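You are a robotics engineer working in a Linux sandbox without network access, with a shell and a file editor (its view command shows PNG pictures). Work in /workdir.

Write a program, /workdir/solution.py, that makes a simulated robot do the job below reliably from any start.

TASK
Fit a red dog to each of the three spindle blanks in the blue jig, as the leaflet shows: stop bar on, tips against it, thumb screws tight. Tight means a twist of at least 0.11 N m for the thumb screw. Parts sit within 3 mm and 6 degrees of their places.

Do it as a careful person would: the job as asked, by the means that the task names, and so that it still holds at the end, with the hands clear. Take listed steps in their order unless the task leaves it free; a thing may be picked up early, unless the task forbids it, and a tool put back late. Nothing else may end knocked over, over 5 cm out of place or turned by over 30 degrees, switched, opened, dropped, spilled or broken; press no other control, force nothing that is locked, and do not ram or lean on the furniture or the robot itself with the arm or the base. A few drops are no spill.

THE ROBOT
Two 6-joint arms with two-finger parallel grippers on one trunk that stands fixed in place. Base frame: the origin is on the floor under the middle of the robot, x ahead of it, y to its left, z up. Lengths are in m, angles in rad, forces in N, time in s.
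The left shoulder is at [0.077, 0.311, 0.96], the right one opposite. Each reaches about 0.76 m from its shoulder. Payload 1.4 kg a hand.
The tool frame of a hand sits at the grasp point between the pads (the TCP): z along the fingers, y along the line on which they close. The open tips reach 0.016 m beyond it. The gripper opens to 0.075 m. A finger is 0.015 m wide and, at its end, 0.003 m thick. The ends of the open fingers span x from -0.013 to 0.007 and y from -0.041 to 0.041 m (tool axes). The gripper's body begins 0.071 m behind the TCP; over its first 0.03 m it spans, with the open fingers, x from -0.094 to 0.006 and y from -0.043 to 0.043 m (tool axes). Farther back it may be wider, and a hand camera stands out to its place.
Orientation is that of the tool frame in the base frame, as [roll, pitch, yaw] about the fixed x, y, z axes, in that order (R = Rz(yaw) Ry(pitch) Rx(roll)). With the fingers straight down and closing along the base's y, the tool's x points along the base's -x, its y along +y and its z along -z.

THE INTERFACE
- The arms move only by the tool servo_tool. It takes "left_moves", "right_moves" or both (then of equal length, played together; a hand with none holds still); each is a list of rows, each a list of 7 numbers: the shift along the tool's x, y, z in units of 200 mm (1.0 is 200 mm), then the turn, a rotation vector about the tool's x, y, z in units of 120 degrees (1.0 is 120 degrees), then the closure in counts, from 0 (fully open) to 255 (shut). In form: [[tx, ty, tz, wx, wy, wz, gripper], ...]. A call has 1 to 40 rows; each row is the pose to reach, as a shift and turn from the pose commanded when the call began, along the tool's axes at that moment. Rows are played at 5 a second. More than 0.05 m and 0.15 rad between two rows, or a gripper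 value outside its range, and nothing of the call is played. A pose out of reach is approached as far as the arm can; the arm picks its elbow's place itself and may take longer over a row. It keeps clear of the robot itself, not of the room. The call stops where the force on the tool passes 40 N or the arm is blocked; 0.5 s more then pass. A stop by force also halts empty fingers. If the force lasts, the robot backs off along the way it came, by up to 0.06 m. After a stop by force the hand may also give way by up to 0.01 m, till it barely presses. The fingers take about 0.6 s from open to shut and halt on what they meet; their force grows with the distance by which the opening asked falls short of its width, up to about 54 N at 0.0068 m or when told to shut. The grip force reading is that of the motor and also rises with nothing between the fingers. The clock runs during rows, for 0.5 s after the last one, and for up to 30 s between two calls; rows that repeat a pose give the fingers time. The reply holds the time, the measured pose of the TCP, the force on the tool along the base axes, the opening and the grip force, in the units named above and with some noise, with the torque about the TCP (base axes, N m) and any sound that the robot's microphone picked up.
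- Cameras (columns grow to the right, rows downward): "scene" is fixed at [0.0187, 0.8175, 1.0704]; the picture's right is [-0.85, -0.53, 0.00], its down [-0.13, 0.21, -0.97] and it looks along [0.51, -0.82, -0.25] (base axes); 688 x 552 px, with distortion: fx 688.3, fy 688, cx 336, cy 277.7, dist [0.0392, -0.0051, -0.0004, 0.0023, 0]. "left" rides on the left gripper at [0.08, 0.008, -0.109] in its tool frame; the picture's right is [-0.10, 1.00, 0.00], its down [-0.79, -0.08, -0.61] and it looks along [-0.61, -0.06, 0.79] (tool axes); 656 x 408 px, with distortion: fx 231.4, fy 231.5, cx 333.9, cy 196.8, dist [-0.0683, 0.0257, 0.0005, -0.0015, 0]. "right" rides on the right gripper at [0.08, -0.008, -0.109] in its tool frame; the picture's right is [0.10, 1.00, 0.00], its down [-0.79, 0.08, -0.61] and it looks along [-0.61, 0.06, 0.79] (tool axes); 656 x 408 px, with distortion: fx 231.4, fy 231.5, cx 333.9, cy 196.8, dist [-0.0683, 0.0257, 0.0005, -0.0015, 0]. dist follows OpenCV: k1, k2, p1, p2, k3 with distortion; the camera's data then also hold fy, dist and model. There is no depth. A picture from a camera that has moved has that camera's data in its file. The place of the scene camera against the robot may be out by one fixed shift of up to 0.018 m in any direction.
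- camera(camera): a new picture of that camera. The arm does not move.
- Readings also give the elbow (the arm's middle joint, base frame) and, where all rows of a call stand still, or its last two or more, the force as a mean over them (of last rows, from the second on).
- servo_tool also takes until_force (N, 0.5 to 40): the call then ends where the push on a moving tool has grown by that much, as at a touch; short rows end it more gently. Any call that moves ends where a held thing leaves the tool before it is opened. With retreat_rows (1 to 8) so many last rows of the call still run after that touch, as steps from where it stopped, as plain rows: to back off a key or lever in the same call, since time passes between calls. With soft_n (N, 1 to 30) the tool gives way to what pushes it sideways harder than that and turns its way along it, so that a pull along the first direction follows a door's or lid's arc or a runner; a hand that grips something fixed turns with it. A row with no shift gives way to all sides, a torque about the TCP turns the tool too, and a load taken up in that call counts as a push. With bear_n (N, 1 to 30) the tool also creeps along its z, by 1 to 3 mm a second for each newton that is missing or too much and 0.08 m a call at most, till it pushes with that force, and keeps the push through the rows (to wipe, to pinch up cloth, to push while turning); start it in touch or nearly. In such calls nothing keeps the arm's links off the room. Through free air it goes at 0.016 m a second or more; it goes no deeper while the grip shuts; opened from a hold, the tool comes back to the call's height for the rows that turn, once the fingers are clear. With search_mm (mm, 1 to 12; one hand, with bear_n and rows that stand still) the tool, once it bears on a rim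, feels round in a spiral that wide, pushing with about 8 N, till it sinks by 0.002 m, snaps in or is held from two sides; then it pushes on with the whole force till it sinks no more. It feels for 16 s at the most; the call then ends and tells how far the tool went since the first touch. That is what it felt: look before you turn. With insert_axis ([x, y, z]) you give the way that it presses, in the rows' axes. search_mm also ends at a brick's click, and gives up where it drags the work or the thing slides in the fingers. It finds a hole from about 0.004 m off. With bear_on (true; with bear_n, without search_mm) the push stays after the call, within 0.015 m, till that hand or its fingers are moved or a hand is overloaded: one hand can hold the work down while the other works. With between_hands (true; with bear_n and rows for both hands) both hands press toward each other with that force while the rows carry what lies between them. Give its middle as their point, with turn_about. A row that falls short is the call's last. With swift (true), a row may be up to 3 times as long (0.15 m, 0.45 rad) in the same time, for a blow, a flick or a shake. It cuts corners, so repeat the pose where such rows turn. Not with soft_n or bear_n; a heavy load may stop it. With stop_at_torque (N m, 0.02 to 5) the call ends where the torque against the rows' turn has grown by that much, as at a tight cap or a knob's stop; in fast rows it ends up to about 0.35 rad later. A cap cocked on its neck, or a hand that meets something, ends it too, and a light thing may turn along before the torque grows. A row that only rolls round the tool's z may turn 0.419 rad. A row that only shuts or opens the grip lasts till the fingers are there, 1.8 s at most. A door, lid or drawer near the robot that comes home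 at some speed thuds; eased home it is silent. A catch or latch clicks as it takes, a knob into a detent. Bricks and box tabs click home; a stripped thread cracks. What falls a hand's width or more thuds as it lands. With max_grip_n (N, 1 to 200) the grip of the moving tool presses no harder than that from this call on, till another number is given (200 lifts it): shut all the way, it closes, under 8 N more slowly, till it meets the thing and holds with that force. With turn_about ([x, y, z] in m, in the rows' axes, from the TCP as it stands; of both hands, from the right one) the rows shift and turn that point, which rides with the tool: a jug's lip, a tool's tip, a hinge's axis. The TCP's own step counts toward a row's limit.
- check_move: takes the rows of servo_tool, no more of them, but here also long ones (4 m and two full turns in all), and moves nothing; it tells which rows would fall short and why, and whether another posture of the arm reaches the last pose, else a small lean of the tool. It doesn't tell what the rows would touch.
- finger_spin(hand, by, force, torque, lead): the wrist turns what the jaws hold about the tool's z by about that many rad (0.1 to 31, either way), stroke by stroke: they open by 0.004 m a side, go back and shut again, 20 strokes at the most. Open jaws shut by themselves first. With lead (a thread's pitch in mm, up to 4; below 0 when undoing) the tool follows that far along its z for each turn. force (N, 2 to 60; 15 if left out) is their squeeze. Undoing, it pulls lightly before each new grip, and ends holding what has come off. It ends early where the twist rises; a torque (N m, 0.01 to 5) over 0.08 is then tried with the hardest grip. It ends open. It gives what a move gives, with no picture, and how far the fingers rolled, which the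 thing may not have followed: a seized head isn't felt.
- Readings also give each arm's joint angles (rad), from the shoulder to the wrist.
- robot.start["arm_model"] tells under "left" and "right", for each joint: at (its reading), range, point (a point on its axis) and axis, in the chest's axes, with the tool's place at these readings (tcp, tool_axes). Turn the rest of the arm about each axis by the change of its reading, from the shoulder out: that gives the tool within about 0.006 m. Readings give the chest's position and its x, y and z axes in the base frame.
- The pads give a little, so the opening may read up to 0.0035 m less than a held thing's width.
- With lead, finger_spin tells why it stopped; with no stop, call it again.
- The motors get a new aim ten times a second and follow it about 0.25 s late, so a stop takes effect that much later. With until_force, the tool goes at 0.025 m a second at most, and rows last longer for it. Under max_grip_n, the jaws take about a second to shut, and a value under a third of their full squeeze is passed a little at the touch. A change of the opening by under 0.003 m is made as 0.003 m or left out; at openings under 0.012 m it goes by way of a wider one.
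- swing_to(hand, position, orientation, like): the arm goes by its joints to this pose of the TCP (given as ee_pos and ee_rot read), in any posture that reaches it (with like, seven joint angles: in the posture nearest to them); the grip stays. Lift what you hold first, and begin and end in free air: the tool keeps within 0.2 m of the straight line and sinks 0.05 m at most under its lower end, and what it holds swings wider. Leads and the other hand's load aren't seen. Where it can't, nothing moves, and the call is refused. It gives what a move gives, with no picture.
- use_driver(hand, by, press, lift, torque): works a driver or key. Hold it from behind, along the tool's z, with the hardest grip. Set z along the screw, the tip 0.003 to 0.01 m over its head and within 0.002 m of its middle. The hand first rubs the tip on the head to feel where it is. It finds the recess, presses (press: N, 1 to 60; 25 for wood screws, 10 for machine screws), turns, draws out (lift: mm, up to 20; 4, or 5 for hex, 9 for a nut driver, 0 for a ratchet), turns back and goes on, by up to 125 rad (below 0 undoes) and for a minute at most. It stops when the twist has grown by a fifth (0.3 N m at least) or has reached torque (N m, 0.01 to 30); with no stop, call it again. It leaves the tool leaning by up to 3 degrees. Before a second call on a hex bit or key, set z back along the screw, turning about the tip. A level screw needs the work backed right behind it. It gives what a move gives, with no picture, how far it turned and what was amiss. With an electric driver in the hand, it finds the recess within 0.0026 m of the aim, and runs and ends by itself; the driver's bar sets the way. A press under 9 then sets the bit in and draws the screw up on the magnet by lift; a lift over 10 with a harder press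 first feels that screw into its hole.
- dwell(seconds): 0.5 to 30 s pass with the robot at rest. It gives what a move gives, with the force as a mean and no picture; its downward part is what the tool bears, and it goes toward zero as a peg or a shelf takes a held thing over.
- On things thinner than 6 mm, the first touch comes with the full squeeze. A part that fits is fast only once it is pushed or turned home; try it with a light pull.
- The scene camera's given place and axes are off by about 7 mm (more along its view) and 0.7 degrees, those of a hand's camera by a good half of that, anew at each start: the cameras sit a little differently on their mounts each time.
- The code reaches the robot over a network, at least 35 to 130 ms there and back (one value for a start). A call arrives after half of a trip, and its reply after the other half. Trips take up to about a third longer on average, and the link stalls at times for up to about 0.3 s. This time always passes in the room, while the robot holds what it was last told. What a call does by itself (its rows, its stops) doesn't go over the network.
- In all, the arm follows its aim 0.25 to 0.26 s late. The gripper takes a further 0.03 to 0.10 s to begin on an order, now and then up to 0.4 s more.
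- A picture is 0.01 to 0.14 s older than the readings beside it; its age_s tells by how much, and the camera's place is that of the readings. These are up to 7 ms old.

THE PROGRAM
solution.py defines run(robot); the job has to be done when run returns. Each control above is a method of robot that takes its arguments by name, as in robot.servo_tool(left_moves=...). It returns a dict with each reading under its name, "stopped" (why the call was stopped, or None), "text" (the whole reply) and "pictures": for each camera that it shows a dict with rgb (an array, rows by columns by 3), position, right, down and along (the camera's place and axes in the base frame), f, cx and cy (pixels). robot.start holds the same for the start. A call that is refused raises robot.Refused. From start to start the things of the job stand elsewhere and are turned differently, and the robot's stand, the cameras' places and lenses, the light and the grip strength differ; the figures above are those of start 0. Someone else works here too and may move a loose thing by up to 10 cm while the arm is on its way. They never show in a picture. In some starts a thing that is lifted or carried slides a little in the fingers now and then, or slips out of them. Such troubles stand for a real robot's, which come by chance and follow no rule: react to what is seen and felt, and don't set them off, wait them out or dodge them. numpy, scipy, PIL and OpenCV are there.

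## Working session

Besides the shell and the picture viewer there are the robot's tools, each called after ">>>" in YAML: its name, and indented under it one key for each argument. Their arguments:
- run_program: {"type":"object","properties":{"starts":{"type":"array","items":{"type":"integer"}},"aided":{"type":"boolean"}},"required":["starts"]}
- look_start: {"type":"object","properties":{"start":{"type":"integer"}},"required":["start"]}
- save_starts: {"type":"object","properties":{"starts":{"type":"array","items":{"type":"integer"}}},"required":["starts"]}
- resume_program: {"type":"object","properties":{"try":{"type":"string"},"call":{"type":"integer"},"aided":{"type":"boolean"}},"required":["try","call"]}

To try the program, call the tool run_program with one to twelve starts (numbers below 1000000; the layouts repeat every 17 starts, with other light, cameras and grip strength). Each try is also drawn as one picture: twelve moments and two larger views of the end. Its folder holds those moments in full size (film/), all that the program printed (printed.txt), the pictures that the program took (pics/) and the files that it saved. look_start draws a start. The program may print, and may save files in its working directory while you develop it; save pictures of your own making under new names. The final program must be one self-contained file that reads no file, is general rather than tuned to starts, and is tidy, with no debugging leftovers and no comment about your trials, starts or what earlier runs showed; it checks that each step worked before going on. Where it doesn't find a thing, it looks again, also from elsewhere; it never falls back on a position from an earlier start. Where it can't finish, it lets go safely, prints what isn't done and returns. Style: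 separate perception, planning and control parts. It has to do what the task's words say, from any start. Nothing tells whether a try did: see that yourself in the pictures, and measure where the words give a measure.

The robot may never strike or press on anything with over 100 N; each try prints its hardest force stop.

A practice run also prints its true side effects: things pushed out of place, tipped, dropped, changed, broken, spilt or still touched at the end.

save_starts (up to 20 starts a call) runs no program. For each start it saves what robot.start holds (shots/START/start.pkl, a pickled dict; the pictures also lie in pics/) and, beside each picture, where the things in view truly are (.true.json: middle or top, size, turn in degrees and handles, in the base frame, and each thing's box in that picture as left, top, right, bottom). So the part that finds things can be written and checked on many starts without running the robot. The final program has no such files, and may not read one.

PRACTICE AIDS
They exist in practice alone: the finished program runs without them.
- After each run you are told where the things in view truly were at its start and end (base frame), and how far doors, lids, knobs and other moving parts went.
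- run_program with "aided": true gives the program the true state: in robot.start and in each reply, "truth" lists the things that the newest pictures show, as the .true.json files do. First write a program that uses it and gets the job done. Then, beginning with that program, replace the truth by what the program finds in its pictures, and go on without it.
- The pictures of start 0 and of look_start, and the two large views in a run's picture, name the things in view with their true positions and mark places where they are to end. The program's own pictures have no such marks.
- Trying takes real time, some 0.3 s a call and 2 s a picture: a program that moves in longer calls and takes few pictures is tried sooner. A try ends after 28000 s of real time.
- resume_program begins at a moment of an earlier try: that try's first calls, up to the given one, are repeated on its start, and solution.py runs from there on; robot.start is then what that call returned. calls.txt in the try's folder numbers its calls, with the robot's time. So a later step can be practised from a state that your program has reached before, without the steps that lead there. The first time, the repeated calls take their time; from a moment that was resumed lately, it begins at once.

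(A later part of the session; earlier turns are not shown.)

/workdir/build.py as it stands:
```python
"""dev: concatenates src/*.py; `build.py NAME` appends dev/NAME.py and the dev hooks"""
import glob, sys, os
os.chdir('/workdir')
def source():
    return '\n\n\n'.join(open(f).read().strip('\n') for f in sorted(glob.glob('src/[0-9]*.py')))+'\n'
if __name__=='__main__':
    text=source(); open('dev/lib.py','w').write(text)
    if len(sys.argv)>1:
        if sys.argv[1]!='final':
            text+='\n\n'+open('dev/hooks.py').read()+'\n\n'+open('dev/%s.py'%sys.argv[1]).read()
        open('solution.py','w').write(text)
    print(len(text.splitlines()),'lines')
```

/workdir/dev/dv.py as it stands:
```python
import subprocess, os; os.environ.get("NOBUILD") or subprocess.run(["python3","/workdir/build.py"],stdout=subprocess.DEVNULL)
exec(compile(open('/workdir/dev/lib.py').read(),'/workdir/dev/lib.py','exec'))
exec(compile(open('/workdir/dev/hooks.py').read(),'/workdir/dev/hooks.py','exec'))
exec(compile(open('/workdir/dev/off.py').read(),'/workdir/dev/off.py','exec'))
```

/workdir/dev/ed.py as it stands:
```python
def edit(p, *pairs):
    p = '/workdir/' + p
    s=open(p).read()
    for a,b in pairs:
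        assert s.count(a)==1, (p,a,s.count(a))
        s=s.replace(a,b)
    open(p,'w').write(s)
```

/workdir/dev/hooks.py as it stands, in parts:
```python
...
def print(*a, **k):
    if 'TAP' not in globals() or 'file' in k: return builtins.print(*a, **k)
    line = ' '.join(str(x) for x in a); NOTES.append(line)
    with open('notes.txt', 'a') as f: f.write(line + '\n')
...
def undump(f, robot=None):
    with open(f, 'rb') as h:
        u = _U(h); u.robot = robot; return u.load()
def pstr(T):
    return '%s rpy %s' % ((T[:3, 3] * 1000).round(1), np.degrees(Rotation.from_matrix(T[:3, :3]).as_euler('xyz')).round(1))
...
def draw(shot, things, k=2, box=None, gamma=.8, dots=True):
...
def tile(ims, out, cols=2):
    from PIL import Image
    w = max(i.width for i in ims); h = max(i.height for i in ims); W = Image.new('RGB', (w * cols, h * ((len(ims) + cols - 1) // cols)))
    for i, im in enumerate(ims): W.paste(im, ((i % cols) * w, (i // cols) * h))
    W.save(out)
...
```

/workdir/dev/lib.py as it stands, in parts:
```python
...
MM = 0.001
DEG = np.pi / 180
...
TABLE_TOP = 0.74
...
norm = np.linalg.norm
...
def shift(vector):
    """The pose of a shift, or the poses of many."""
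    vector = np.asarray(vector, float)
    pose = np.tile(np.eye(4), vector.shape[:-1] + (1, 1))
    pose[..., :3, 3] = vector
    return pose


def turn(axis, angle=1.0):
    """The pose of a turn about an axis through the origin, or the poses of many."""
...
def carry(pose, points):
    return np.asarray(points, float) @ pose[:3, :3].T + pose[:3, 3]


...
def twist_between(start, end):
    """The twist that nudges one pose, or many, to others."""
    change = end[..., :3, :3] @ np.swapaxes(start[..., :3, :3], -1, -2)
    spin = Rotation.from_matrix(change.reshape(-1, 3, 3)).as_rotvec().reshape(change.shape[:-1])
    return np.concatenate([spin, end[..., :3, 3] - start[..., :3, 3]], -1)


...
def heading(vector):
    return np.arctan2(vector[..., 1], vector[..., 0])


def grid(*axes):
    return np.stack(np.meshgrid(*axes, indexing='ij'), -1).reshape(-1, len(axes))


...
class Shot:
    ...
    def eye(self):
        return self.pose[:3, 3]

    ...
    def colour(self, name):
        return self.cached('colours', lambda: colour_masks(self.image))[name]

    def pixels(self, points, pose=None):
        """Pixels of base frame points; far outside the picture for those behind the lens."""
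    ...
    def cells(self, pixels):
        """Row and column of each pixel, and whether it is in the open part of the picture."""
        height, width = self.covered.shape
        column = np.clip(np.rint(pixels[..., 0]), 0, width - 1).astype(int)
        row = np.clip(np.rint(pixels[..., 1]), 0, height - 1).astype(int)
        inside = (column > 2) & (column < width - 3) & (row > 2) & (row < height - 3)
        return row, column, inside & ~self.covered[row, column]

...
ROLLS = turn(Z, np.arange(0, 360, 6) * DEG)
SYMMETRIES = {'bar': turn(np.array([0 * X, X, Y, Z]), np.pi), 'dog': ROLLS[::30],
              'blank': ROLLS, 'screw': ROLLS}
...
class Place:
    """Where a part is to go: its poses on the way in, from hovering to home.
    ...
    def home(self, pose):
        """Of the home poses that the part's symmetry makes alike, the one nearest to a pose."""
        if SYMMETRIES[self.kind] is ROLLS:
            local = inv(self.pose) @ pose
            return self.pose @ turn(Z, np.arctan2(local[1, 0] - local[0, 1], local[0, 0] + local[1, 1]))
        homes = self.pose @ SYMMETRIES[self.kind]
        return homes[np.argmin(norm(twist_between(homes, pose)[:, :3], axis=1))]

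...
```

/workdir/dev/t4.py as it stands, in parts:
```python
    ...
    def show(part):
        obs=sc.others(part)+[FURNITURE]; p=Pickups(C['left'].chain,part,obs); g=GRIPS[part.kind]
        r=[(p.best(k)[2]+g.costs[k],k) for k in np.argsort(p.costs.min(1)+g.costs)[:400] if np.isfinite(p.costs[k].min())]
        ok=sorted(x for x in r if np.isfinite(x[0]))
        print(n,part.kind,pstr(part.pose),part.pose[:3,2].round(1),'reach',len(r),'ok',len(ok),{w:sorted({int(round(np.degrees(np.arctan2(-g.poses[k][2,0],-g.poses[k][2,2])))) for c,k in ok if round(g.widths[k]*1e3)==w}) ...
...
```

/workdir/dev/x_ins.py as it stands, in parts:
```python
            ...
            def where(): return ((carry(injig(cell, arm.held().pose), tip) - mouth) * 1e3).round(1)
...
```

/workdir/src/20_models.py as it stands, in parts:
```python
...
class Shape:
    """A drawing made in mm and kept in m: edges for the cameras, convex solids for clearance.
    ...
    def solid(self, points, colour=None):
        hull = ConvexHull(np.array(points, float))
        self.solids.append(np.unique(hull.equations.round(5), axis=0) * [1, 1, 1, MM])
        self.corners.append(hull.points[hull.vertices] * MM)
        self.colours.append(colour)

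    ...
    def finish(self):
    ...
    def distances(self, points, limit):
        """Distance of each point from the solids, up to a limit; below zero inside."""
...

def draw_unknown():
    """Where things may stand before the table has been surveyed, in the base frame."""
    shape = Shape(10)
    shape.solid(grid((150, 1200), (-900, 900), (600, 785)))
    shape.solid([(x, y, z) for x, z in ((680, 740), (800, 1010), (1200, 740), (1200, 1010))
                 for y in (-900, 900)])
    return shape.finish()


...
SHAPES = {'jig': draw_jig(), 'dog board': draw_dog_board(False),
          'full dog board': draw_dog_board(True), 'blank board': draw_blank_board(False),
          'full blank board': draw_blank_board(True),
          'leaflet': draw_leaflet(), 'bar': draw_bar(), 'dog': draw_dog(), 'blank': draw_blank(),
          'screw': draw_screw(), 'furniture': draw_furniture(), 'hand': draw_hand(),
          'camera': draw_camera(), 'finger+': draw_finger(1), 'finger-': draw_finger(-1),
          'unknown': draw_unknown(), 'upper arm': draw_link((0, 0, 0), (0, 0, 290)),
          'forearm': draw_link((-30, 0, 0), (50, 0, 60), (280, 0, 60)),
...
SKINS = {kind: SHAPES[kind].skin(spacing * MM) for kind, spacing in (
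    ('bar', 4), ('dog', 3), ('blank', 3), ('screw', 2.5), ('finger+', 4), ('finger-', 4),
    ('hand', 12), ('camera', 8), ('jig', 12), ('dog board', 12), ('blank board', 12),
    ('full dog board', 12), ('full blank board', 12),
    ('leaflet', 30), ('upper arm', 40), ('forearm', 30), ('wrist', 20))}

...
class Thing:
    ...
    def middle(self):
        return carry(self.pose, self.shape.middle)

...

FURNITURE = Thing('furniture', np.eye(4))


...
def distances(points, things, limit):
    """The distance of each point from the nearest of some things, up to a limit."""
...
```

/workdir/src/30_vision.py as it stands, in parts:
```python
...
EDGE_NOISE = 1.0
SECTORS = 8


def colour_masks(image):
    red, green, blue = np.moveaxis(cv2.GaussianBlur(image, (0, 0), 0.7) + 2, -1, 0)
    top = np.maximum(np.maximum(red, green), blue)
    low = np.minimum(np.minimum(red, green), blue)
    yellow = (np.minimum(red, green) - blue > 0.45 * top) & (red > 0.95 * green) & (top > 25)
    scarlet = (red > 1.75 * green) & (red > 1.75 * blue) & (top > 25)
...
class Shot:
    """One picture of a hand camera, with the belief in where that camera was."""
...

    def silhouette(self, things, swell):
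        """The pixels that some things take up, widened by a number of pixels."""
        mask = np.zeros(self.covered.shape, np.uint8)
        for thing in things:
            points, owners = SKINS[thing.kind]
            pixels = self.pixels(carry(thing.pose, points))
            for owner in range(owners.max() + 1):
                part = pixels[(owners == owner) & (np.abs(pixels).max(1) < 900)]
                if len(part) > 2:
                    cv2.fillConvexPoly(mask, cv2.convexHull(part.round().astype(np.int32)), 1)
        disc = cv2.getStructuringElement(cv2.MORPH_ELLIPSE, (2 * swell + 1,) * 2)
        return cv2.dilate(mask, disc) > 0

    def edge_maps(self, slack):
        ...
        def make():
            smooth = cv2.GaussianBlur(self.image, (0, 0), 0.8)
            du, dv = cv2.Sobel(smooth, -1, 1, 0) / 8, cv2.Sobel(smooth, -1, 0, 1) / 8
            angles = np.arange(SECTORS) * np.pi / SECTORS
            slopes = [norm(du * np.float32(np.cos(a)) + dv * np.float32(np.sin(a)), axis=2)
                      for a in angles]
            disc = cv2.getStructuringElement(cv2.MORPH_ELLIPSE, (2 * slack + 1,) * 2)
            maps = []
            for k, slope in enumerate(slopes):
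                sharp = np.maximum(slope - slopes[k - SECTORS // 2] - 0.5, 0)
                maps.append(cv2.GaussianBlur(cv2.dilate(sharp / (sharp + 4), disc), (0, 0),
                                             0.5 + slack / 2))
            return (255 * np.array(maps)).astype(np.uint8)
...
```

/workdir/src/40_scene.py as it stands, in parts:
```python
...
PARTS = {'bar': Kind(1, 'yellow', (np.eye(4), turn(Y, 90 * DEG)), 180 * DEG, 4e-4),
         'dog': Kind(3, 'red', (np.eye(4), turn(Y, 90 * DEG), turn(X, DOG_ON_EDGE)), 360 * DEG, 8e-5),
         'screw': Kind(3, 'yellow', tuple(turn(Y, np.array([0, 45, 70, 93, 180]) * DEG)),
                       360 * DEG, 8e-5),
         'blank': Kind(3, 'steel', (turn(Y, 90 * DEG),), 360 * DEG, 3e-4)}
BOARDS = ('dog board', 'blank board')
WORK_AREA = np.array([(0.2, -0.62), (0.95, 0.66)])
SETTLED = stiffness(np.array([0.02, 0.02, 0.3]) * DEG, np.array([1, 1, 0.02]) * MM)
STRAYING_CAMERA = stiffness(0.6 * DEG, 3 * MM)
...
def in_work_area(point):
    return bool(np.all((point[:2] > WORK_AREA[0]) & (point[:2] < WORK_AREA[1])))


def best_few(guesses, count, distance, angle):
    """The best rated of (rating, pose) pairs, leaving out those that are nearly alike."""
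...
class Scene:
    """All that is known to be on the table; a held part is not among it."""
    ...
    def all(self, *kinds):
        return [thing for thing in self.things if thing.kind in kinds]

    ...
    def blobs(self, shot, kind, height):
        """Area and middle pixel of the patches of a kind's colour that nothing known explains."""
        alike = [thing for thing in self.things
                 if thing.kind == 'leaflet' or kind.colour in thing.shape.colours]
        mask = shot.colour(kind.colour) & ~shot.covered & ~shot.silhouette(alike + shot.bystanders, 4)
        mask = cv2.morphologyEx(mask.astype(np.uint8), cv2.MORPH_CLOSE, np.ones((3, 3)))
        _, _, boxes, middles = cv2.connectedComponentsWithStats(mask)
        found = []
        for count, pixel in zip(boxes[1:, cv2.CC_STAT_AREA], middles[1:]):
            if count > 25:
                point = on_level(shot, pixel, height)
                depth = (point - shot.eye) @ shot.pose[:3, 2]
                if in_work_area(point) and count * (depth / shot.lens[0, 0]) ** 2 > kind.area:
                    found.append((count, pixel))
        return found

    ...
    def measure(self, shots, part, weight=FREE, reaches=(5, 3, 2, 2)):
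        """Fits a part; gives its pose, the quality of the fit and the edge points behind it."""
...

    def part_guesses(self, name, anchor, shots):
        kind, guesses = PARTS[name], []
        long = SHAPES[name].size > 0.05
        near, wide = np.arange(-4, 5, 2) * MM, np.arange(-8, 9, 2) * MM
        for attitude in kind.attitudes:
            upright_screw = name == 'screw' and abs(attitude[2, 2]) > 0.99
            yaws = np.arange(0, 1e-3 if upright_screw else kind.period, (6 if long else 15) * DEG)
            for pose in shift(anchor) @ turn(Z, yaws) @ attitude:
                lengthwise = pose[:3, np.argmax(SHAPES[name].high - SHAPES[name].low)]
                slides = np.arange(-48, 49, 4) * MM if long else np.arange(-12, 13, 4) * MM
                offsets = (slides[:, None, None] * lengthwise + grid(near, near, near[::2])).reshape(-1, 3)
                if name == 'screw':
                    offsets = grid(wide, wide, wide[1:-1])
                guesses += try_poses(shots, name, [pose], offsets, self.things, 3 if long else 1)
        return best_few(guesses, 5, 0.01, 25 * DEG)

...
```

```bash
cd /workdir; cat dev/off.py; grep -v "^#[0-9]* \(locate\|track\)" runs/034_start8/notes.txt | cut -c1-160 | awk 'NR>55 && NR<96'; ls runs/034_start8 | grep -v "^tr_\|^adopt" | tr '\n' ' '; ls runs/034_start8 | grep "^adopt" | tr '\n' ' '
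```

```text
def load_raw(n):
    raw,mounts=pickle.load(open('/workdir/data/%s.pkl'%n,'rb'))
    S=[]
    for r in raw:
        s=Shot(r,r['side'],r['joints'],r['gap'],[Thing(*b) for b in r['by']]); s.truth=r['truth']; S.append(s)
    return S,{k:Calibration(k,m) for k,m in mounts.items()}
def truth_of(S):
    th={}
    for s in S:
        for t in s.truth or []: th[(t['name'],tuple(np.round(t['centre'],2)))]=t
    return list(th.values())
NAMES={'bar':'stop bar','dog':'carrier dog','blank':'spindle blank','screw':'thumb screw','dog board':'dog board','blank board':'blank board','leaflet':'dog fitting leaflet'}
def gauge(scene,T):
    A=[];B=[]
    for k in ('dog board','blank board'):
        m=scene.one(k); t=[t for t in T if t['name']==k]
        if m and t: A.append(m.pose[:2,3]); B.append(t[0]['centre'][:2])
    A=np.array(A);B=np.array(B)
    if len(A)<2: return turn(Z,-heading(scene.one('jig').pose[:3,0]))
    a=heading(B[1]-B[0])-heading(A[1]-A[0]); G=turn(Z,a); G[:2,3]=B.mean(0)-G[:2,:2]@A.mean(0); return G
def compare(scene,T,only=None,tol=None):
    G=gauge(scene,T); out=[]
    for t in scene.things:
        if t.kind=='jig' or (only and t.kind not in only): continue
        c=[x for x in T if x['name']==NAMES[t.kind]]
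        if not c: out.append('%s ?'%t.kind); continue
        m=carry(G,t.middle); x=min(c,key=lambda x:norm(m-x['centre'])); P=G@t.pose
        e=(m-x['centre'])*1000; tilt=np.degrees(angle_between(P[:3,2],Z))
        if t.kind=='bar': tilt=min(tilt,180-tilt)
        yaw=(np.degrees(heading(P[:3,0]))-x['yaw']+90*(t.kind=='leaflet')*-1+180)%360-180
        if t.kind=='bar': yaw=(yaw+90)%180-90
        if t.kind in('screw','blank'): yaw=0
        if tol is None or norm(e)>tol or abs(tilt-x['tilt'])>tol*2 or abs(yaw)>tol*2: out.append('%s %s yaw %.1f tilt %.0f/%d'%(t.kind,e.round(1),yaw,tilt,x['tilt']))
    return out
def plot(series, size=(520, 340), title=''):
    """series: list of (x, y, colour, line)"""
    from PIL import Image, ImageDraw
    im = Image.new('RGB', size, 'white'); d = ImageDraw.Draw(im)
    xs = np.concatenate([np.asarray(s[0], float) for s in series]); ys = np.concatenate([np.asarray(s[1], float) for s in series])
    x0, x1, y0, y1 = xs.min(), xs.max() + 1e-9, ys.min(), ys.max() + 1e-9
    P = lambda x, y: (40 + (x - x0) / (x1 - x0) * (size[0] - 50), size[1] - 20 - (y - y0) / (y1 - y0) * (size[1] - 35))
    def ticks(a, b):
        st = 10 ** np.floor(np.log10((b - a) / 4)); st *= [k for k in (1, 2, 5, 10) if (b - a) / (st * k) < 10][0]
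        return np.arange(np.ceil(a / st) * st, b, st)
    for t in ticks(x0, x1): d.line([P(t, y0), P(t, y1)], fill='#888' if abs(t) < 1e-9 else '#ddd'); d.text((P(t, y0)[0] - 5, size[1] - 15), '%g' % round(t, 6), fill='black')
    for t in ticks(y0, y1): d.line([P(x0, t), P(x1, t)], fill='#888' if abs(t) < 1e-9 else '#ddd'); d.text((2, P(x0, t)[1] - 5), '%g' % round(t, 6), fill='black')
    for x, y, c, line in series:
        pts = [P(a, b) for a, b in zip(x, y)]
        if line: d.line(pts, fill=c)
        for a, b in pts: d.ellipse([a - 2, b - 2, a + 2, b + 2], fill=c)
    d.text((50, 2), title, fill='black'); return im
far blank: no clear path
checkpoint 255 setback clock 472.3 cpu 132
#267 adopt blank 0.7684 380 [596.6 -83.3 798.1] rpy [-89.9 -72.  178.1]
#267 push right 0.08038
#272 pushed rot [-1.16  0.01 -0.51] mm [0.73 1.92 0.97] [-1.5 -1.7  0.8]
#280 short -0.001
checkpoint 280 far_blank clock 539.4 cpu 144
#287 adopt blank 0.7381 439 [ 469.6 -321.1  770.3] rpy [  -9.6   90.  -125. ]
#287 plan right 0.3106 True [ 4.7  0.  -8.2] rpy [180. -72. 180.] (-0.05 0.72 1.7 0.62 1.28 -1.16)
#304 approach rot [-0.09  0.1  -0.35] mm [-0.53 -2.04 -1.76]
#305 gap 0.0069 0.008 rot [-0.09  0.1  -0.35] mm [-0.63 -2.04 -1.76]
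#307 hold ((0.76 137) (0.74 139) (0.8 138) (0.67 139)) rot [-0.05  0.07 -0.16] mm [-0.47  0.07  1.33]
   [#308 servo_tool: stopped in row 7 (right hand): the held thing left the tool; the commanded pose is now the measured one]
middle blank: the right arm was stopped
checkpoint 309 setback clock 586.6 cpu 151
#313 search blank [ 0.53 -0.12]
#320 adopt blank 0.003103 132 [ 373.9 -298.8  774.4] rpy [-177.8   82.7   62. ]
#320 adopt blank 0.003083 94 [ 458.8 -335.8  771.4] rpy [-178.8   86.6 -117.5]
#320 adopt blank 0.4013 385 [ 541.5 -157.3  777.3] rpy [179.6  88.4  72.4]
#320 adopt blank 0.479 322 [ 535.  -160.4  764.7] rpy [-0.2 87.3 96.5]
#327 adopt blank 0.458 380 [ 534.3 -160.8  759.6] rpy [180.   89.8  96.6]
#327 plan right 1.482 True [11.1  0.  -6.5] rpy [180. -78. 180.] (0.32 0.96 1.26 0.78 1.38 -1.36)
middle blank: the blank is not where it was
checkpoint 332 setback clock 656.8 cpu 185
#343 adopt blank 0.2583 362 [ 533.  -170.6  762.4] rpy [179.5  88.4  84.6]
#343 adopt blank 0.002756 107 [ 371.4 -294.2  771.6] rpy [-179.1   86.3 -115.3]
#343 adopt blank 0.8582 179 [ 424.2 -302.   767.2] rpy [   1.1   89.1 -114.3]
#343 adopt blank 0.002049 224 [ 466.1 -318.2  780.3] rpy [-0.8 81.9 65.8]
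#343 adopt blank 0.5546 346 [ 534.8 -157.9  786.6] rpy [-179.4   90.    73.3]
middle blank: the blank is not where it was
checkpoint 343 setback clock 679.9 cpu 196
#353 adopt blank 0.7683 427 [ 424.4 -300.2  770. ] rpy [167.1  89.9  51.7]
#353 plan right 0.9781 True [ 8.   0.  -7.8] rpy [  0. -90.   0.] (0.12 0.69 1.76 0.7 1.57 -1.01)
#362 approach rot [-0.06 -0.01 -0.04] mm [-0.   -1.    0.38]
#363 gap 0.0067 0.008 rot [ 0.05  0.19 -0.1 ] mm [-0.69 -0.97  0.1 ]
#365 hold ((0.95 148) (0.85 141) (0.81 144) (0.56 135)) rot [-0.    1.2  -0.02] mm [ 0.68  0.07 -1.43]
   [#366 servo_tool: stopped in row 6 (right hand): the held thing left the tool; the commanded pose is now the measured one]
middle blank: the right arm was stopped
checkpoint 367 setback clock 732.8 cpu 210
#371 search blank [ 0.52 -0.16]
calls.txt ck_106_stop_bar.pkl ck_143_far_dog.pkl ck_184_middle_dog.pkl ck_219_near_dog.pkl ck_255_setback.pkl ck_280_far_blank.pkl ck_309_setback.pkl ck_332_setback.pkl ck_343_setback.pkl ck_367_setback.pkl ck_385_setback.pkl ck_395_setback.pkl ck_408_setback.pkl ck_419_setback.pkl ck_429_setback.pkl ck_459_setback.pkl ck_471_setback.pkl ck_481_setback.pkl ck_484_end.pkl ck_64_finding_the_things.pkl film film.png moves.txt notes.txt pics printed.txt solution.py adopt_064_0.pkl adopt_064_1.pkl adopt_064_2.pkl adopt_064_3.pkl adopt_064_4.pkl adopt_064_5.pkl adopt_064_6.pkl adopt_064_7.pkl adopt_064_8.pkl adopt_064_9.pkl adopt_071_10.pkl adopt_114_11.pkl adopt_151_12.pkl adopt_192_13.pkl adopt_192_14.pkl adopt_227_15.pkl adopt_267_16.pkl adopt_287_17.pkl adopt_320_18.pkl adopt_320_19.pkl adopt_320_20.pkl adopt_320_21.pkl adopt_327_22.pkl adopt_343_23.pkl adopt_343_24.pkl adopt_343_25.pkl adopt_343_26.pkl adopt_343_27.pkl adopt_353_28.pkl adopt_378_29.pkl adopt_378_30.pkl adopt_378_31.pkl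 adopt_378_32.pkl adopt_378_33.pkl adopt_385_34.pkl adopt_385_35.pkl adopt_385_36.pkl adopt_385_37.pkl adopt_385_38.pkl adopt_385_39.pkl adopt_385_40.pkl adopt_395_41.pkl adopt_395_42.pkl adopt_395_43.pkl adopt_395_44.pkl adopt_395_45.pkl adopt_395_46.pkl adopt_395_47.pkl adopt_395_48.pkl adopt_405_49.pkl adopt_405_50.pkl adopt_405_51.pkl adopt_405_52.pkl adopt_405_53.pkl adopt_405_54.pkl adopt_419_55.pkl adopt_419_56.pkl adopt_419_57.pkl adopt_419_58.pkl adopt_419_59.pkl adopt_419_60.pkl adopt_419_61.pkl adopt_419_62.pkl adopt_429_63.pkl adopt_439_64.pkl adopt_471_65.pkl adopt_481_66.pkl adopt_481_67.pkl adopt_481_68.pkl adopt_481_69.pkl adopt_481_70.pkl adopt_481_71.pkl adopt_481_72.pkl adopt_481_73.pkl 
```

```bash
cd /workdir; cat > /tmp/v1.py <<'E'
exec(open('/workdir/dev/dv.py').read())
import glob
ims=[]
for n in (320,385,395):
    f=sorted(glob.glob('/workdir/runs/034_start8/adopt_%d_*.pkl'%n))[0]
    sc,(name,poses,shots),kw=undump(f)
    for s in shots[:2]: ims.append(draw(s,sc.things,1.2,dots=False))
tile(ims,'/tmp/a.png')
E
python3 /tmp/v1.py
```

```text
(no output)
```

View /tmp/a.png

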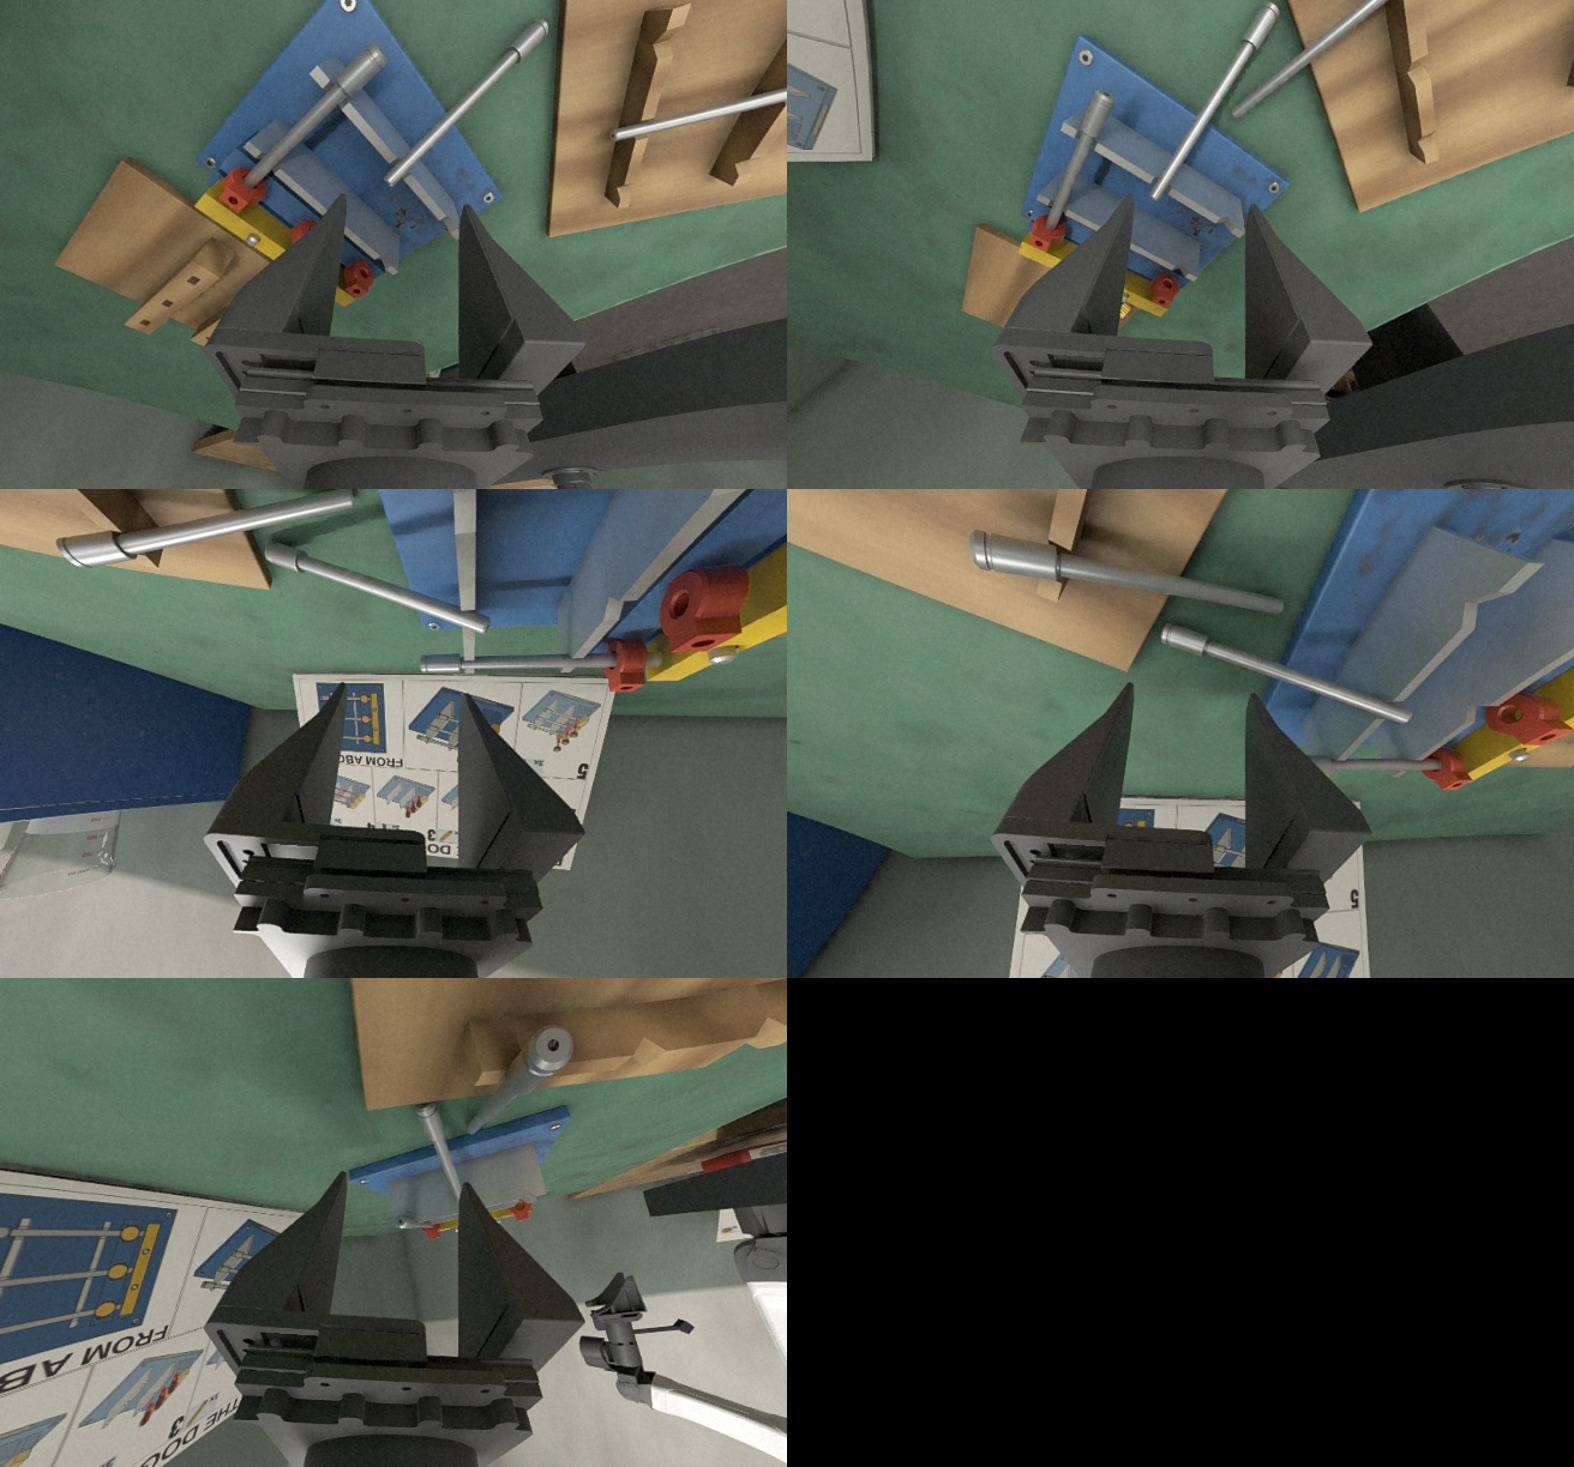

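```bash
cd /workdir; mkdir -p backup/src4 && cp src/* backup/src4/; cat > /tmp/v2.py <<'E'
exec(open('/workdir/dev/dv.py').read())
import glob
from PIL import Image
ims=[]
for st in (4,6,7,8,9,10):
    fs=sorted(glob.glob('/workdir/runs/034_start%d/adopt_*.pkl'%st), key=lambda f:int(f.split('_')[-1][:-4]))
    for f in fs[10:]:
        sc,(name,poses,shots),kw=undump(f)
        if name=='blank': break
    s=shots[0]
    ims.append(draw(s,sc.things,.6,dots=False)); ims.append(Image.fromarray((s.colour('steel')*255).astype('uint8')).resize(ims[-1].size))
tile(ims,'/tmp/a.png',4)
E
python3 /tmp/v2.py
```

```text
(no output)
```

View /tmp/a.png

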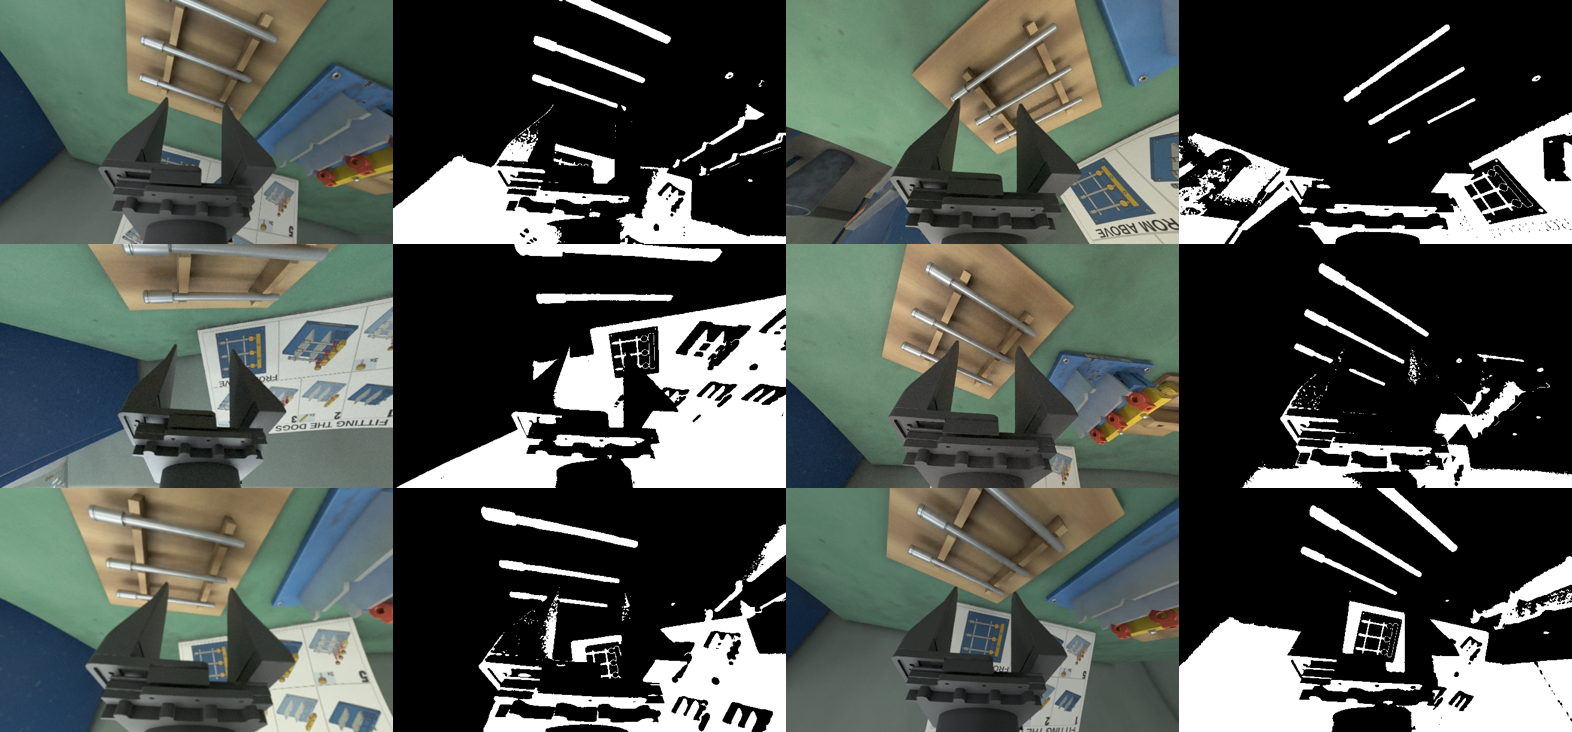

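```bash
cd /workdir; cat > /tmp/v3.py <<'E'
exec(open('/workdir/dev/dv.py').read())
from PIL import Image
ims=[]
for n in (4,8):
    sc,shots,cal=undump('/tmp/pt%d.pkl'%n)
    P=grid(np.arange(1.2,0,-.002),np.arange(1.0,-1.0,-.002),[0.74]); st=[]
    best=np.full(len(P),9.); col=np.zeros((len(P),3),'uint8')
    for s in shots:
        r,c,i=s.cells(s.pixels(P)); d=norm(P-s.eye,axis=1)/(s.eye[2]-.74); k=i&(d<best); best[k]=d[k]; col[k]=s.rgb[r[k],c[k]]
    im=col.reshape(600,1000,3).copy(); im[::50]=255; im[:,::50]=255
    ims.append(Image.fromarray(im).resize((800,480)))
tile(ims,'/tmp/a.png',2)
E
python3 /tmp/v3.py
```

```text
(no output)
```

View /tmp/a.png

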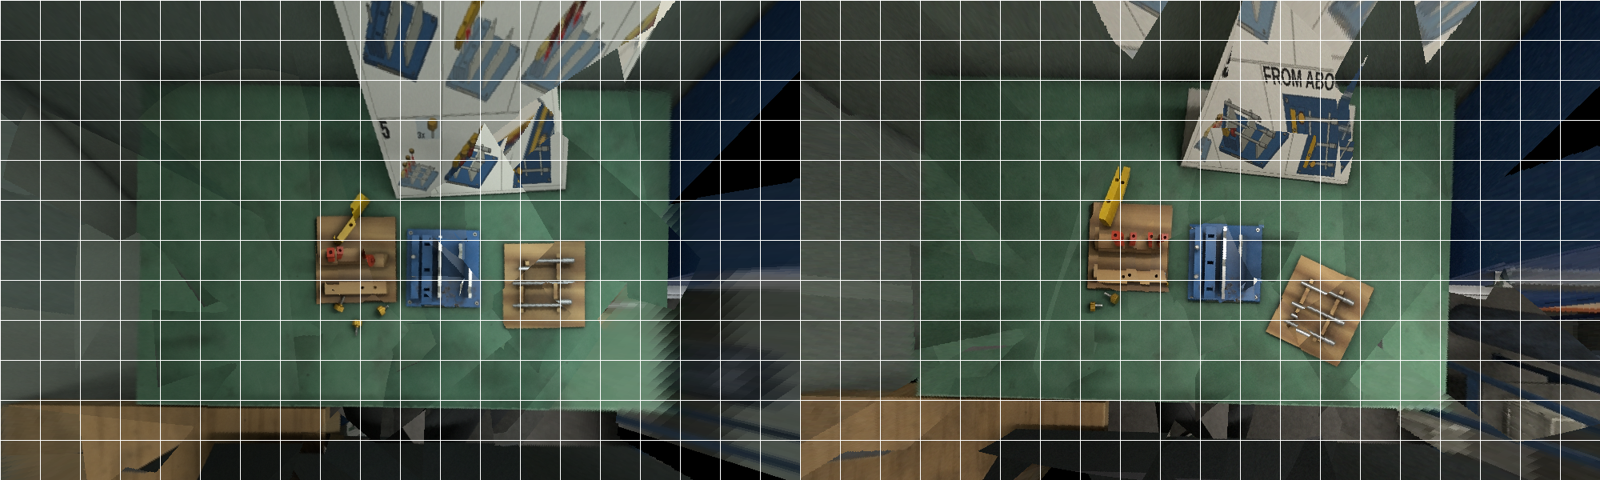

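```bash
cd /workdir; cat > /tmp/e1.py <<'E'
exec(open('/workdir/dev/ed.py').read())
edit('src/30_vision.py',
('''    def silhouette(self, things, swell):
        """The pixels that some things take up, widened by a number of pixels."""
        mask = np.zeros(self.covered.shape, np.uint8)
        for thing in things:
            points, owners = SKINS[thing.kind]
            pixels = self.pixels(carry(thing.pose, points))
            for owner in range(owners.max() + 1):
                part = pixels[(owners == owner) & (np.abs(pixels).max(1) < 900)]
                if len(part) > 2:
                    cv2.fillConvexPoly(mask, cv2.convexHull(part.round().astype(np.int32)), 1)
        disc = cv2.getStructuringElement(cv2.MORPH_ELLIPSE, (2 * swell + 1,) * 2)
        return cv2.dilate(mask, disc) > 0
''','''    def silhouette(self, things, swell, colours=None):
        """The pixels that some things, or their solids of some colours, take up; a few pixels wider."""
        mask = np.zeros(self.covered.shape, np.uint8)
        for thing in things:
            points, owners = SKINS[thing.kind]
            pixels = self.pixels(carry(thing.pose, points))
            for owner, colour in enumerate(thing.shape.colours):
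                part = pixels[(owners == owner) & (np.abs(pixels).max(1) < 900)]
                if len(part) > 2 and (colours is None or colour in colours):
                    cv2.fillConvexPoly(mask, cv2.convexHull(part.round().astype(np.int32)), 1)
        return cv2.dilate(mask, disc(swell)) > 0

    def traces(self, colour, scenery):
        """1 where a colour shows that the scenery does not explain, 0 where it does not show."""
        alike, open_view = (colour, 'white'), ~self.covered & ~self.silhouette(self.bystanders, 4)
        telling = np.ones_like(open_view)
        if colour == 'steel':
            alike, telling = alike + (None,), self.silhouette([WORKTOP], 0)
        telling &= ~self.silhouette(scenery, 4, alike)
        return np.where(open_view, np.where(telling, 1, UNTOLD) * self.colour(colour), UNTOLD).astype(np.float32)

    def sample(self, values, points):
        """A map's values where some points appear."""
        row, column, inside = self.cells(self.pixels(points))
        return np.where(inside, values[row, column], UNTOLD)
'''),
('''            disc = cv2.getStructuringElement(cv2.MORPH_ELLIPSE, (2 * slack + 1,) * 2)
''',''),
('cv2.dilate(sharp / (sharp + 4), disc)','cv2.dilate(sharp / (sharp + 4), disc(slack))'),
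('''SECTORS = 8

''','''SECTORS = 8
UNTOLD = 0.375


def disc(radius):
    return cv2.getStructuringElement(cv2.MORPH_ELLIPSE, (2 * radius + 1,) * 2)

'''))
edit('src/20_models.py',
('''def draw_unknown():''','''def draw_worktop():
    """The part of the table's top on which things are looked for, in the base frame."""
    shape = Shape(10)
    shape.solid(grid((200, 950), (-620, 650), (TABLE_TOP / MM - 1, TABLE_TOP / MM)))
    return shape.finish()


def draw_unknown():'''),
("'unknown': draw_unknown(), ","'worktop': draw_worktop(), 'unknown': draw_unknown(),\n          "),
("('leaflet', 30), ","('leaflet', 30), ('worktop', 30), "),
("FURNITURE = Thing('furniture', np.eye(4))\n","FURNITURE, WORKTOP = Thing('furniture', np.eye(4)), Thing('worktop', np.eye(4))\n"))
edit('src/40_scene.py',
("WORK_AREA = np.array([(0.2, -0.62), (0.95, 0.66)])\n",""),
("np.all((point[:2] > WORK_AREA[0]) & (point[:2] < WORK_AREA[1]))","np.all((point > WORKTOP.shape.low)[:2] & (point < WORKTOP.shape.high)[:2])"),
('''        alike = [thing for thing in self.things
                 if thing.kind == 'leaflet' or kind.colour in thing.shape.colours]
        mask = shot.colour(kind.colour) & ~shot.covered & ~shot.silhouette(alike + shot.bystanders, 4)
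        mask = cv2.morphologyEx(mask.astype(np.uint8), cv2.MORPH_CLOSE, np.ones((3, 3)))
''','''        mask = (shot.traces(kind.colour, self.things) == 1).astype(np.uint8)
        mask = cv2.morphologyEx(mask, cv2.MORPH_CLOSE, np.ones((3, 3)))
'''),
('''    def part_guesses(self, name, anchor, shots):
''','''    def tumbled_guesses(self, name, anchor, shots):
        """Poses of any attitude near a point, bred to cover the traces of a part in all pictures."""
        random, colour = np.random.default_rng(0), PARTS[name].colour
        points, owners = SKINS[name]
        points = random.choice(points[np.array(SHAPES[name].colours)[owners] == colour], 32)
        maps = [cv2.GaussianBlur(shot.traces(colour, self.things), (0, 0), 1) for shot in shots]

        def cover(spots):
            return (spots[..., 2] > TABLE_TOP - 3 * MM) * sum(map(Shot.sample, shots, maps, [spots] * len(shots)))

        def fittest(poses, count):
            """The best few of each row of poses."""
            ratings = np.array([cover(np.moveaxis(row[:, :3] @ np.c_[points, np.ones(32)].T, 1, 2)).mean(1)
                                for row in poses])
            best = np.arange(len(poses))[:, None], np.argsort(-ratings)[:, :count]
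            return ratings[best].ravel(), poses[best].reshape(-1, 4, 4)

        reach = SHAPES[name].size + 0.01
        seeds = anchor + random.uniform(-reach, reach, (100000, 3)) * [1, 1, min(1, 0.05 / reach)]
        seeds = seeds[np.argsort(-cover(seeds))[:3000]]
        seeds = seeds[distances(seeds, self.things, MM) > -MM][:400]
        spins = Rotation.random(40000, random_state=0).as_rotvec().reshape(10, -1, 3)
        _, poses = fittest(shift(random.choice(seeds, (10, 4000))) @ turn(spins)
                           @ shift(-random.choice(points, (10, 4000))), 12)
        for spread in (6, 5, 4, 3, 2, 1.5, 1):
            steps = spread * MM * random.normal(size=(2, len(poses), 50, 3)) * np.linspace(0, 1, 50)[:, None]
            sizes = np.clip((SHAPES[name].high - SHAPES[name].low) / 0.03, 1, 3)
            ratings, poses = fittest(poses[:, None] @ shift(steps[0] * sizes) @ turn(steps[1] / SHAPES[name].size), 1)
        if SYMMETRIES[name] is ROLLS:
            poses = turn(Z, heading(poses[:, :3, 2])) @ turn(Y, np.arccos(poses[:, 2, 2])) + (poses - np.eye(4)) * [0, 0, 0, 1]
        return best_few(zip(ratings, poses), 12, 0.008, 20 * DEG)

    def part_guesses(self, name, anchor, shots):
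'''))
E
python3 /tmp/e1.py; cat > /tmp/t1.py <<'E'
exec(open('/workdir/dev/dv.py').read())
import glob
Scene.note=lambda *a:None
ims=[]
for n in (320,327,343,378,385,395):
    f=sorted(glob.glob('/workdir/runs/034_start8/adopt_%d_*.pkl'%n))[0]
    sc,(name,poses,shots),kw=undump(f)
    sc.things=[t for t in sc.things if not(t.kind=='blank' and not t.seated and t.middle[1]>-.25)]
    for anchor in ([.539,-.156,.774],[.504,-.222,.761])[:1+(n>370)]:
        t=time.time(); G=sc.tumbled_guesses('blank',np.array(anchor)+[.01,.02,0],shots); t=time.time()-t
        print(n,'%.1fs'%t)
        for g in G[:4]:
            p,q,s=sc.measure(shots,Thing('blank',g),reaches=(7,5,3,2,2)); print('   ',pstr(g),'->',pstr(p),round(q,2),s)
E
python3 /tmp/t1.py
```

```text
320 0.4s
    [ 552.8 -206.4  805.9] rpy [180.   20.6  45.7] -> [ 553.6 -207.7  795.5] rpy [175.4  18.8  33.4] 0.21 192.0
    [ 549.  -191.8  800.9] rpy [180.   29.1  66.3] -> [ 542.2 -195.   772.2] rpy [176.8  36.6  66. ] 0.36 184.0
    [ 557.3 -200.7  823.7] rpy [180.   20.6  47.5] -> [ 561.3 -198.8  832.6] rpy [179.   20.2  47.5] 0.47 154.0
    [ 530.8 -159.2  754.8] rpy [  0.   88.  -81.8] -> [ 536.6 -164.4  768.1] rpy [-177.2   72.1   94.7] 0.87 188.0
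327 0.6s
    [ 539.8 -172.1  775.8] rpy [180.   63.7  87.9] -> [ 539.4 -166.5  775.5] rpy [179.   64.7  87.9] 0.92 405.0
    [ 538.3 -164.   768.6] rpy [-180.    73.3   90.3] -> [ 537.5 -164.3  769.8] rpy [179.1  71.6  90.4] 0.6 389.0
    [ 542.9 -178.2  789.3] rpy [180.   48.5  83.2] -> [ 543.6 -176.9  788.3] rpy [179.6  49.4  83.2] 0.49 398.0
    [ 544.1 -163.7  780.1] rpy [180.   64.9  83.3] -> [ 542.4 -164.1  777.3] rpy [-179.5   63.4   83.3] 0.46 411.0
343 0.8s
    [ 529.8 -177.1  789.4] rpy [180.   50.5  97.1] -> [ 536.2 -171.4  777. ] rpy [-172.7   61.5   98.4] 0.63 452.0
    [ 544.3 -165.1  764. ] rpy [180.   77.4  81. ] -> [ 538.1 -169.2  774.8] rpy [175.6  65.4  82.5] 0.85 438.0
    [ 541.2 -165.4  776.5] rpy [180.   66.5  84. ] -> [ 538.1 -168.5  775.2] rpy [177.1  65.7  84.1] 0.84 439.0
    [ 550.8 -161.2  752.9] rpy [-180.    89.8   75.1] -> [ 549.  -163.   759.3] rpy [179.6  84.4  75.4] 0.62 357.0
378 0.9s
    [ 559.7 -166.3  744.3] rpy [  -0.    86.  -111.9] -> [ 541.9 -166.8  770.4] rpy [174.   70.7  76.9] 0.86 378.0
    [ 549.5 -163.2  759.1] rpy [180.   81.1  77.1] -> [ 541.6 -167.1  770.6] rpy [175.7  70.9  78.7] 0.86 388.0
    [ 511.6 -200.5  797.3] rpy [180.   34.1 150.3] -> [ 512.9 -200.4  795.1] rpy [-178.8   33.6  150.3] 0.36 243.0
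    [ 557.  -157.8  752.9] rpy [-180.    81.5   76.2] -> [ 547.6 -158.1  766.8] rpy [173.8  68.   78.8] 0.64 367.0
378 0.5s
    [ 518.6 -187.7  795.8] rpy [180.  39. 122.] -> [ 520.3 -187.1  791.5] rpy [178.6  38.3 122.1] 0.39 373.0
    [ 557.7 -168.   747.3] rpy [  -0.    85.9 -112.1] -> [ 543.5 -165.9  768.6] rpy [174.9  73.4  75.9] 0.84 372.0
    [ 562.8 -165.3  740.9] rpy [   0.    84.5 -113.3] -> [ 542.3 -166.5  770. ] rpy [174.1  70.9  76.8] 0.87 372.0
    [ 554.5 -162.3  753.1] rpy [180.   86.4  73.4] -> [ 541.9 -167.   770.3] rpy [174.4  71.1  77.1] 0.86 389.0
385 0.6s
    [ 537.3 -171.   776.3] rpy [180.   65.6  89.1] -> [ 538.2 -168.4  775.3] rpy [-178.6   65.2   89.1] 0.88 414.0
    [ 536.5 -177.9  771.3] rpy [180.   64.3  91.3] -> [ 537.9 -175.7  771.8] rpy [-176.6   65.1   91.3] 0.8 406.0
    [ 521.  -180.4  779.3] rpy [180.   58.3 111.5] -> [ 522.6 -180.3  777.9] rpy [-178.4   57.6  111.5] 0.4 392.0
    [ 537.5 -164.8  766.1] rpy [-180.    75.7   88.9] -> [ 537.3 -165.4  767.4] rpy [179.9  75.2  88.9] 0.56 394.0
385 0.6s
    [ 538.9 -172.   775.4] rpy [180.   64.6  87.6] -> [ 538.2 -168.7  775.1] rpy [180.   65.1  87.6] 0.89 415.0
    [ 527.8 -178.5  778.4] rpy [180.   58.1 101. ] -> [ 528.3 -176.6  777.4] rpy [-179.8   59.2  101. ] 0.45 414.0
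    [ 537.3 -164.2  769.8] rpy [180.   76.4  89.2] -> [ 537.7 -165.6  770.2] rpy [-179.7   73.3   89.2] 0.57 395.0
    [ 502.8 -241.4  759.4] rpy [-180.    79.6  -97.8] -> [ 501.9 -239.2  760.6] rpy [-178.9   77.3  -97.9] 0.51 332.0
395 0.6s
    [ 550.4 -160.9  757.2] rpy [-180.    84.6   75.7] -> [ 547.1 -164.7  762.9] rpy [177.6  78.5  76.5] 0.6 342.0
    [ 543.9 -163.9  763.1] rpy [180.   78.9  81.7] -> [ 538.5 -168.2  775. ] rpy [176.5  66.4  83. ] 0.84 360.0
    [ 507.6 -222.5  800.6] rpy [ 180.    32.4 -165.7] -> [ 507.7 -224.5  798.5] rpy [-177.3   31.1 -164.1] 0.35 371.0
    [ 541.  -164.9  771.2] rpy [180.   69.   85.2] -> [ 538.3 -169.1  774.6] rpy [178.1  65.3  85.4] 0.88 363.0
395 0.6s
    [ 543.  -163.1  767.2] rpy [-180.    74.7   82.6] -> [ 538.5 -168.2  775. ] rpy [176.7  66.4  83.3] 0.83 360.0
    [ 549.7 -162.9  756.7] rpy [180.   86.4  75.6] -> [ 546.8 -166.6  762.2] rpy [177.9  78.8  76.5] 0.6 349.0
    [ 526.9 -262.8  773.1] rpy [-180.    66.3 -101.6] -> [ 529.1 -263.9  771.8] rpy [ 141.3   57.6 -146. ] 0.25 320.0
    [ 537.7 -169.2  776.1] rpy [180.   64.6  87.7] -> [ 538.3 -169.1  774.6] rpy [-179.8   65.3   87.7] 0.88 365.0
```

```bash
cd /workdir; cat > /tmp/t2.py <<'E'
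exec(open('/workdir/dev/dv.py').read())
import glob
Scene.note=lambda *a:None
def best(sc,name,G,shots):
    fits=[sc.measure(shots,Thing(name,g),reaches=(7,5,3,2,2)) for g in G]
    k=max(range(len(fits)),key=lambda k:fits[k][1]*fits[k][2]/(fits[k][2]+30)); return fits[k]+(k,)
for st in sys.argv[1:]:
  fs=sorted(glob.glob('/workdir/runs/034_start%s/adopt_*.pkl'%st), key=lambda f:int(f.split('_')[-1][:-4]))
  for f in fs[:26]:
    sc,(name,poses,shots),kw=undump(f)
    if name=='blank': continue
    a=best(sc,name,poses,shots)
    t=time.time(); G=sc.tumbled_guesses(name,Thing(name,a[0]).middle+[.004,-.003,.002],shots); t=time.time()-t
    b=best(sc,name,G,shots)
    d=twist_between(Place(name,a[0][None]).home(b[0]),b[0])
    print(st,f.split('/')[-1],name,len(shots),'%.2f %.2f k%d/%d %.1fs  %.0fdeg %.1fmm'%(a[1],b[1],b[3],len(G),t,norm(d[:3])/DEG,norm(d[3:])/MM),flush=True)
E
(python3 /tmp/t2.py 4 7 > /tmp/o1 2>&1 &  NOBUILD=1 python3 /tmp/t2.py 9 10 > /tmp/o2 2>&1; wait); paste /tmp/o1 /tmp/o2 | column -t -s $'\t'
```

```text
bash: column: command not found
```

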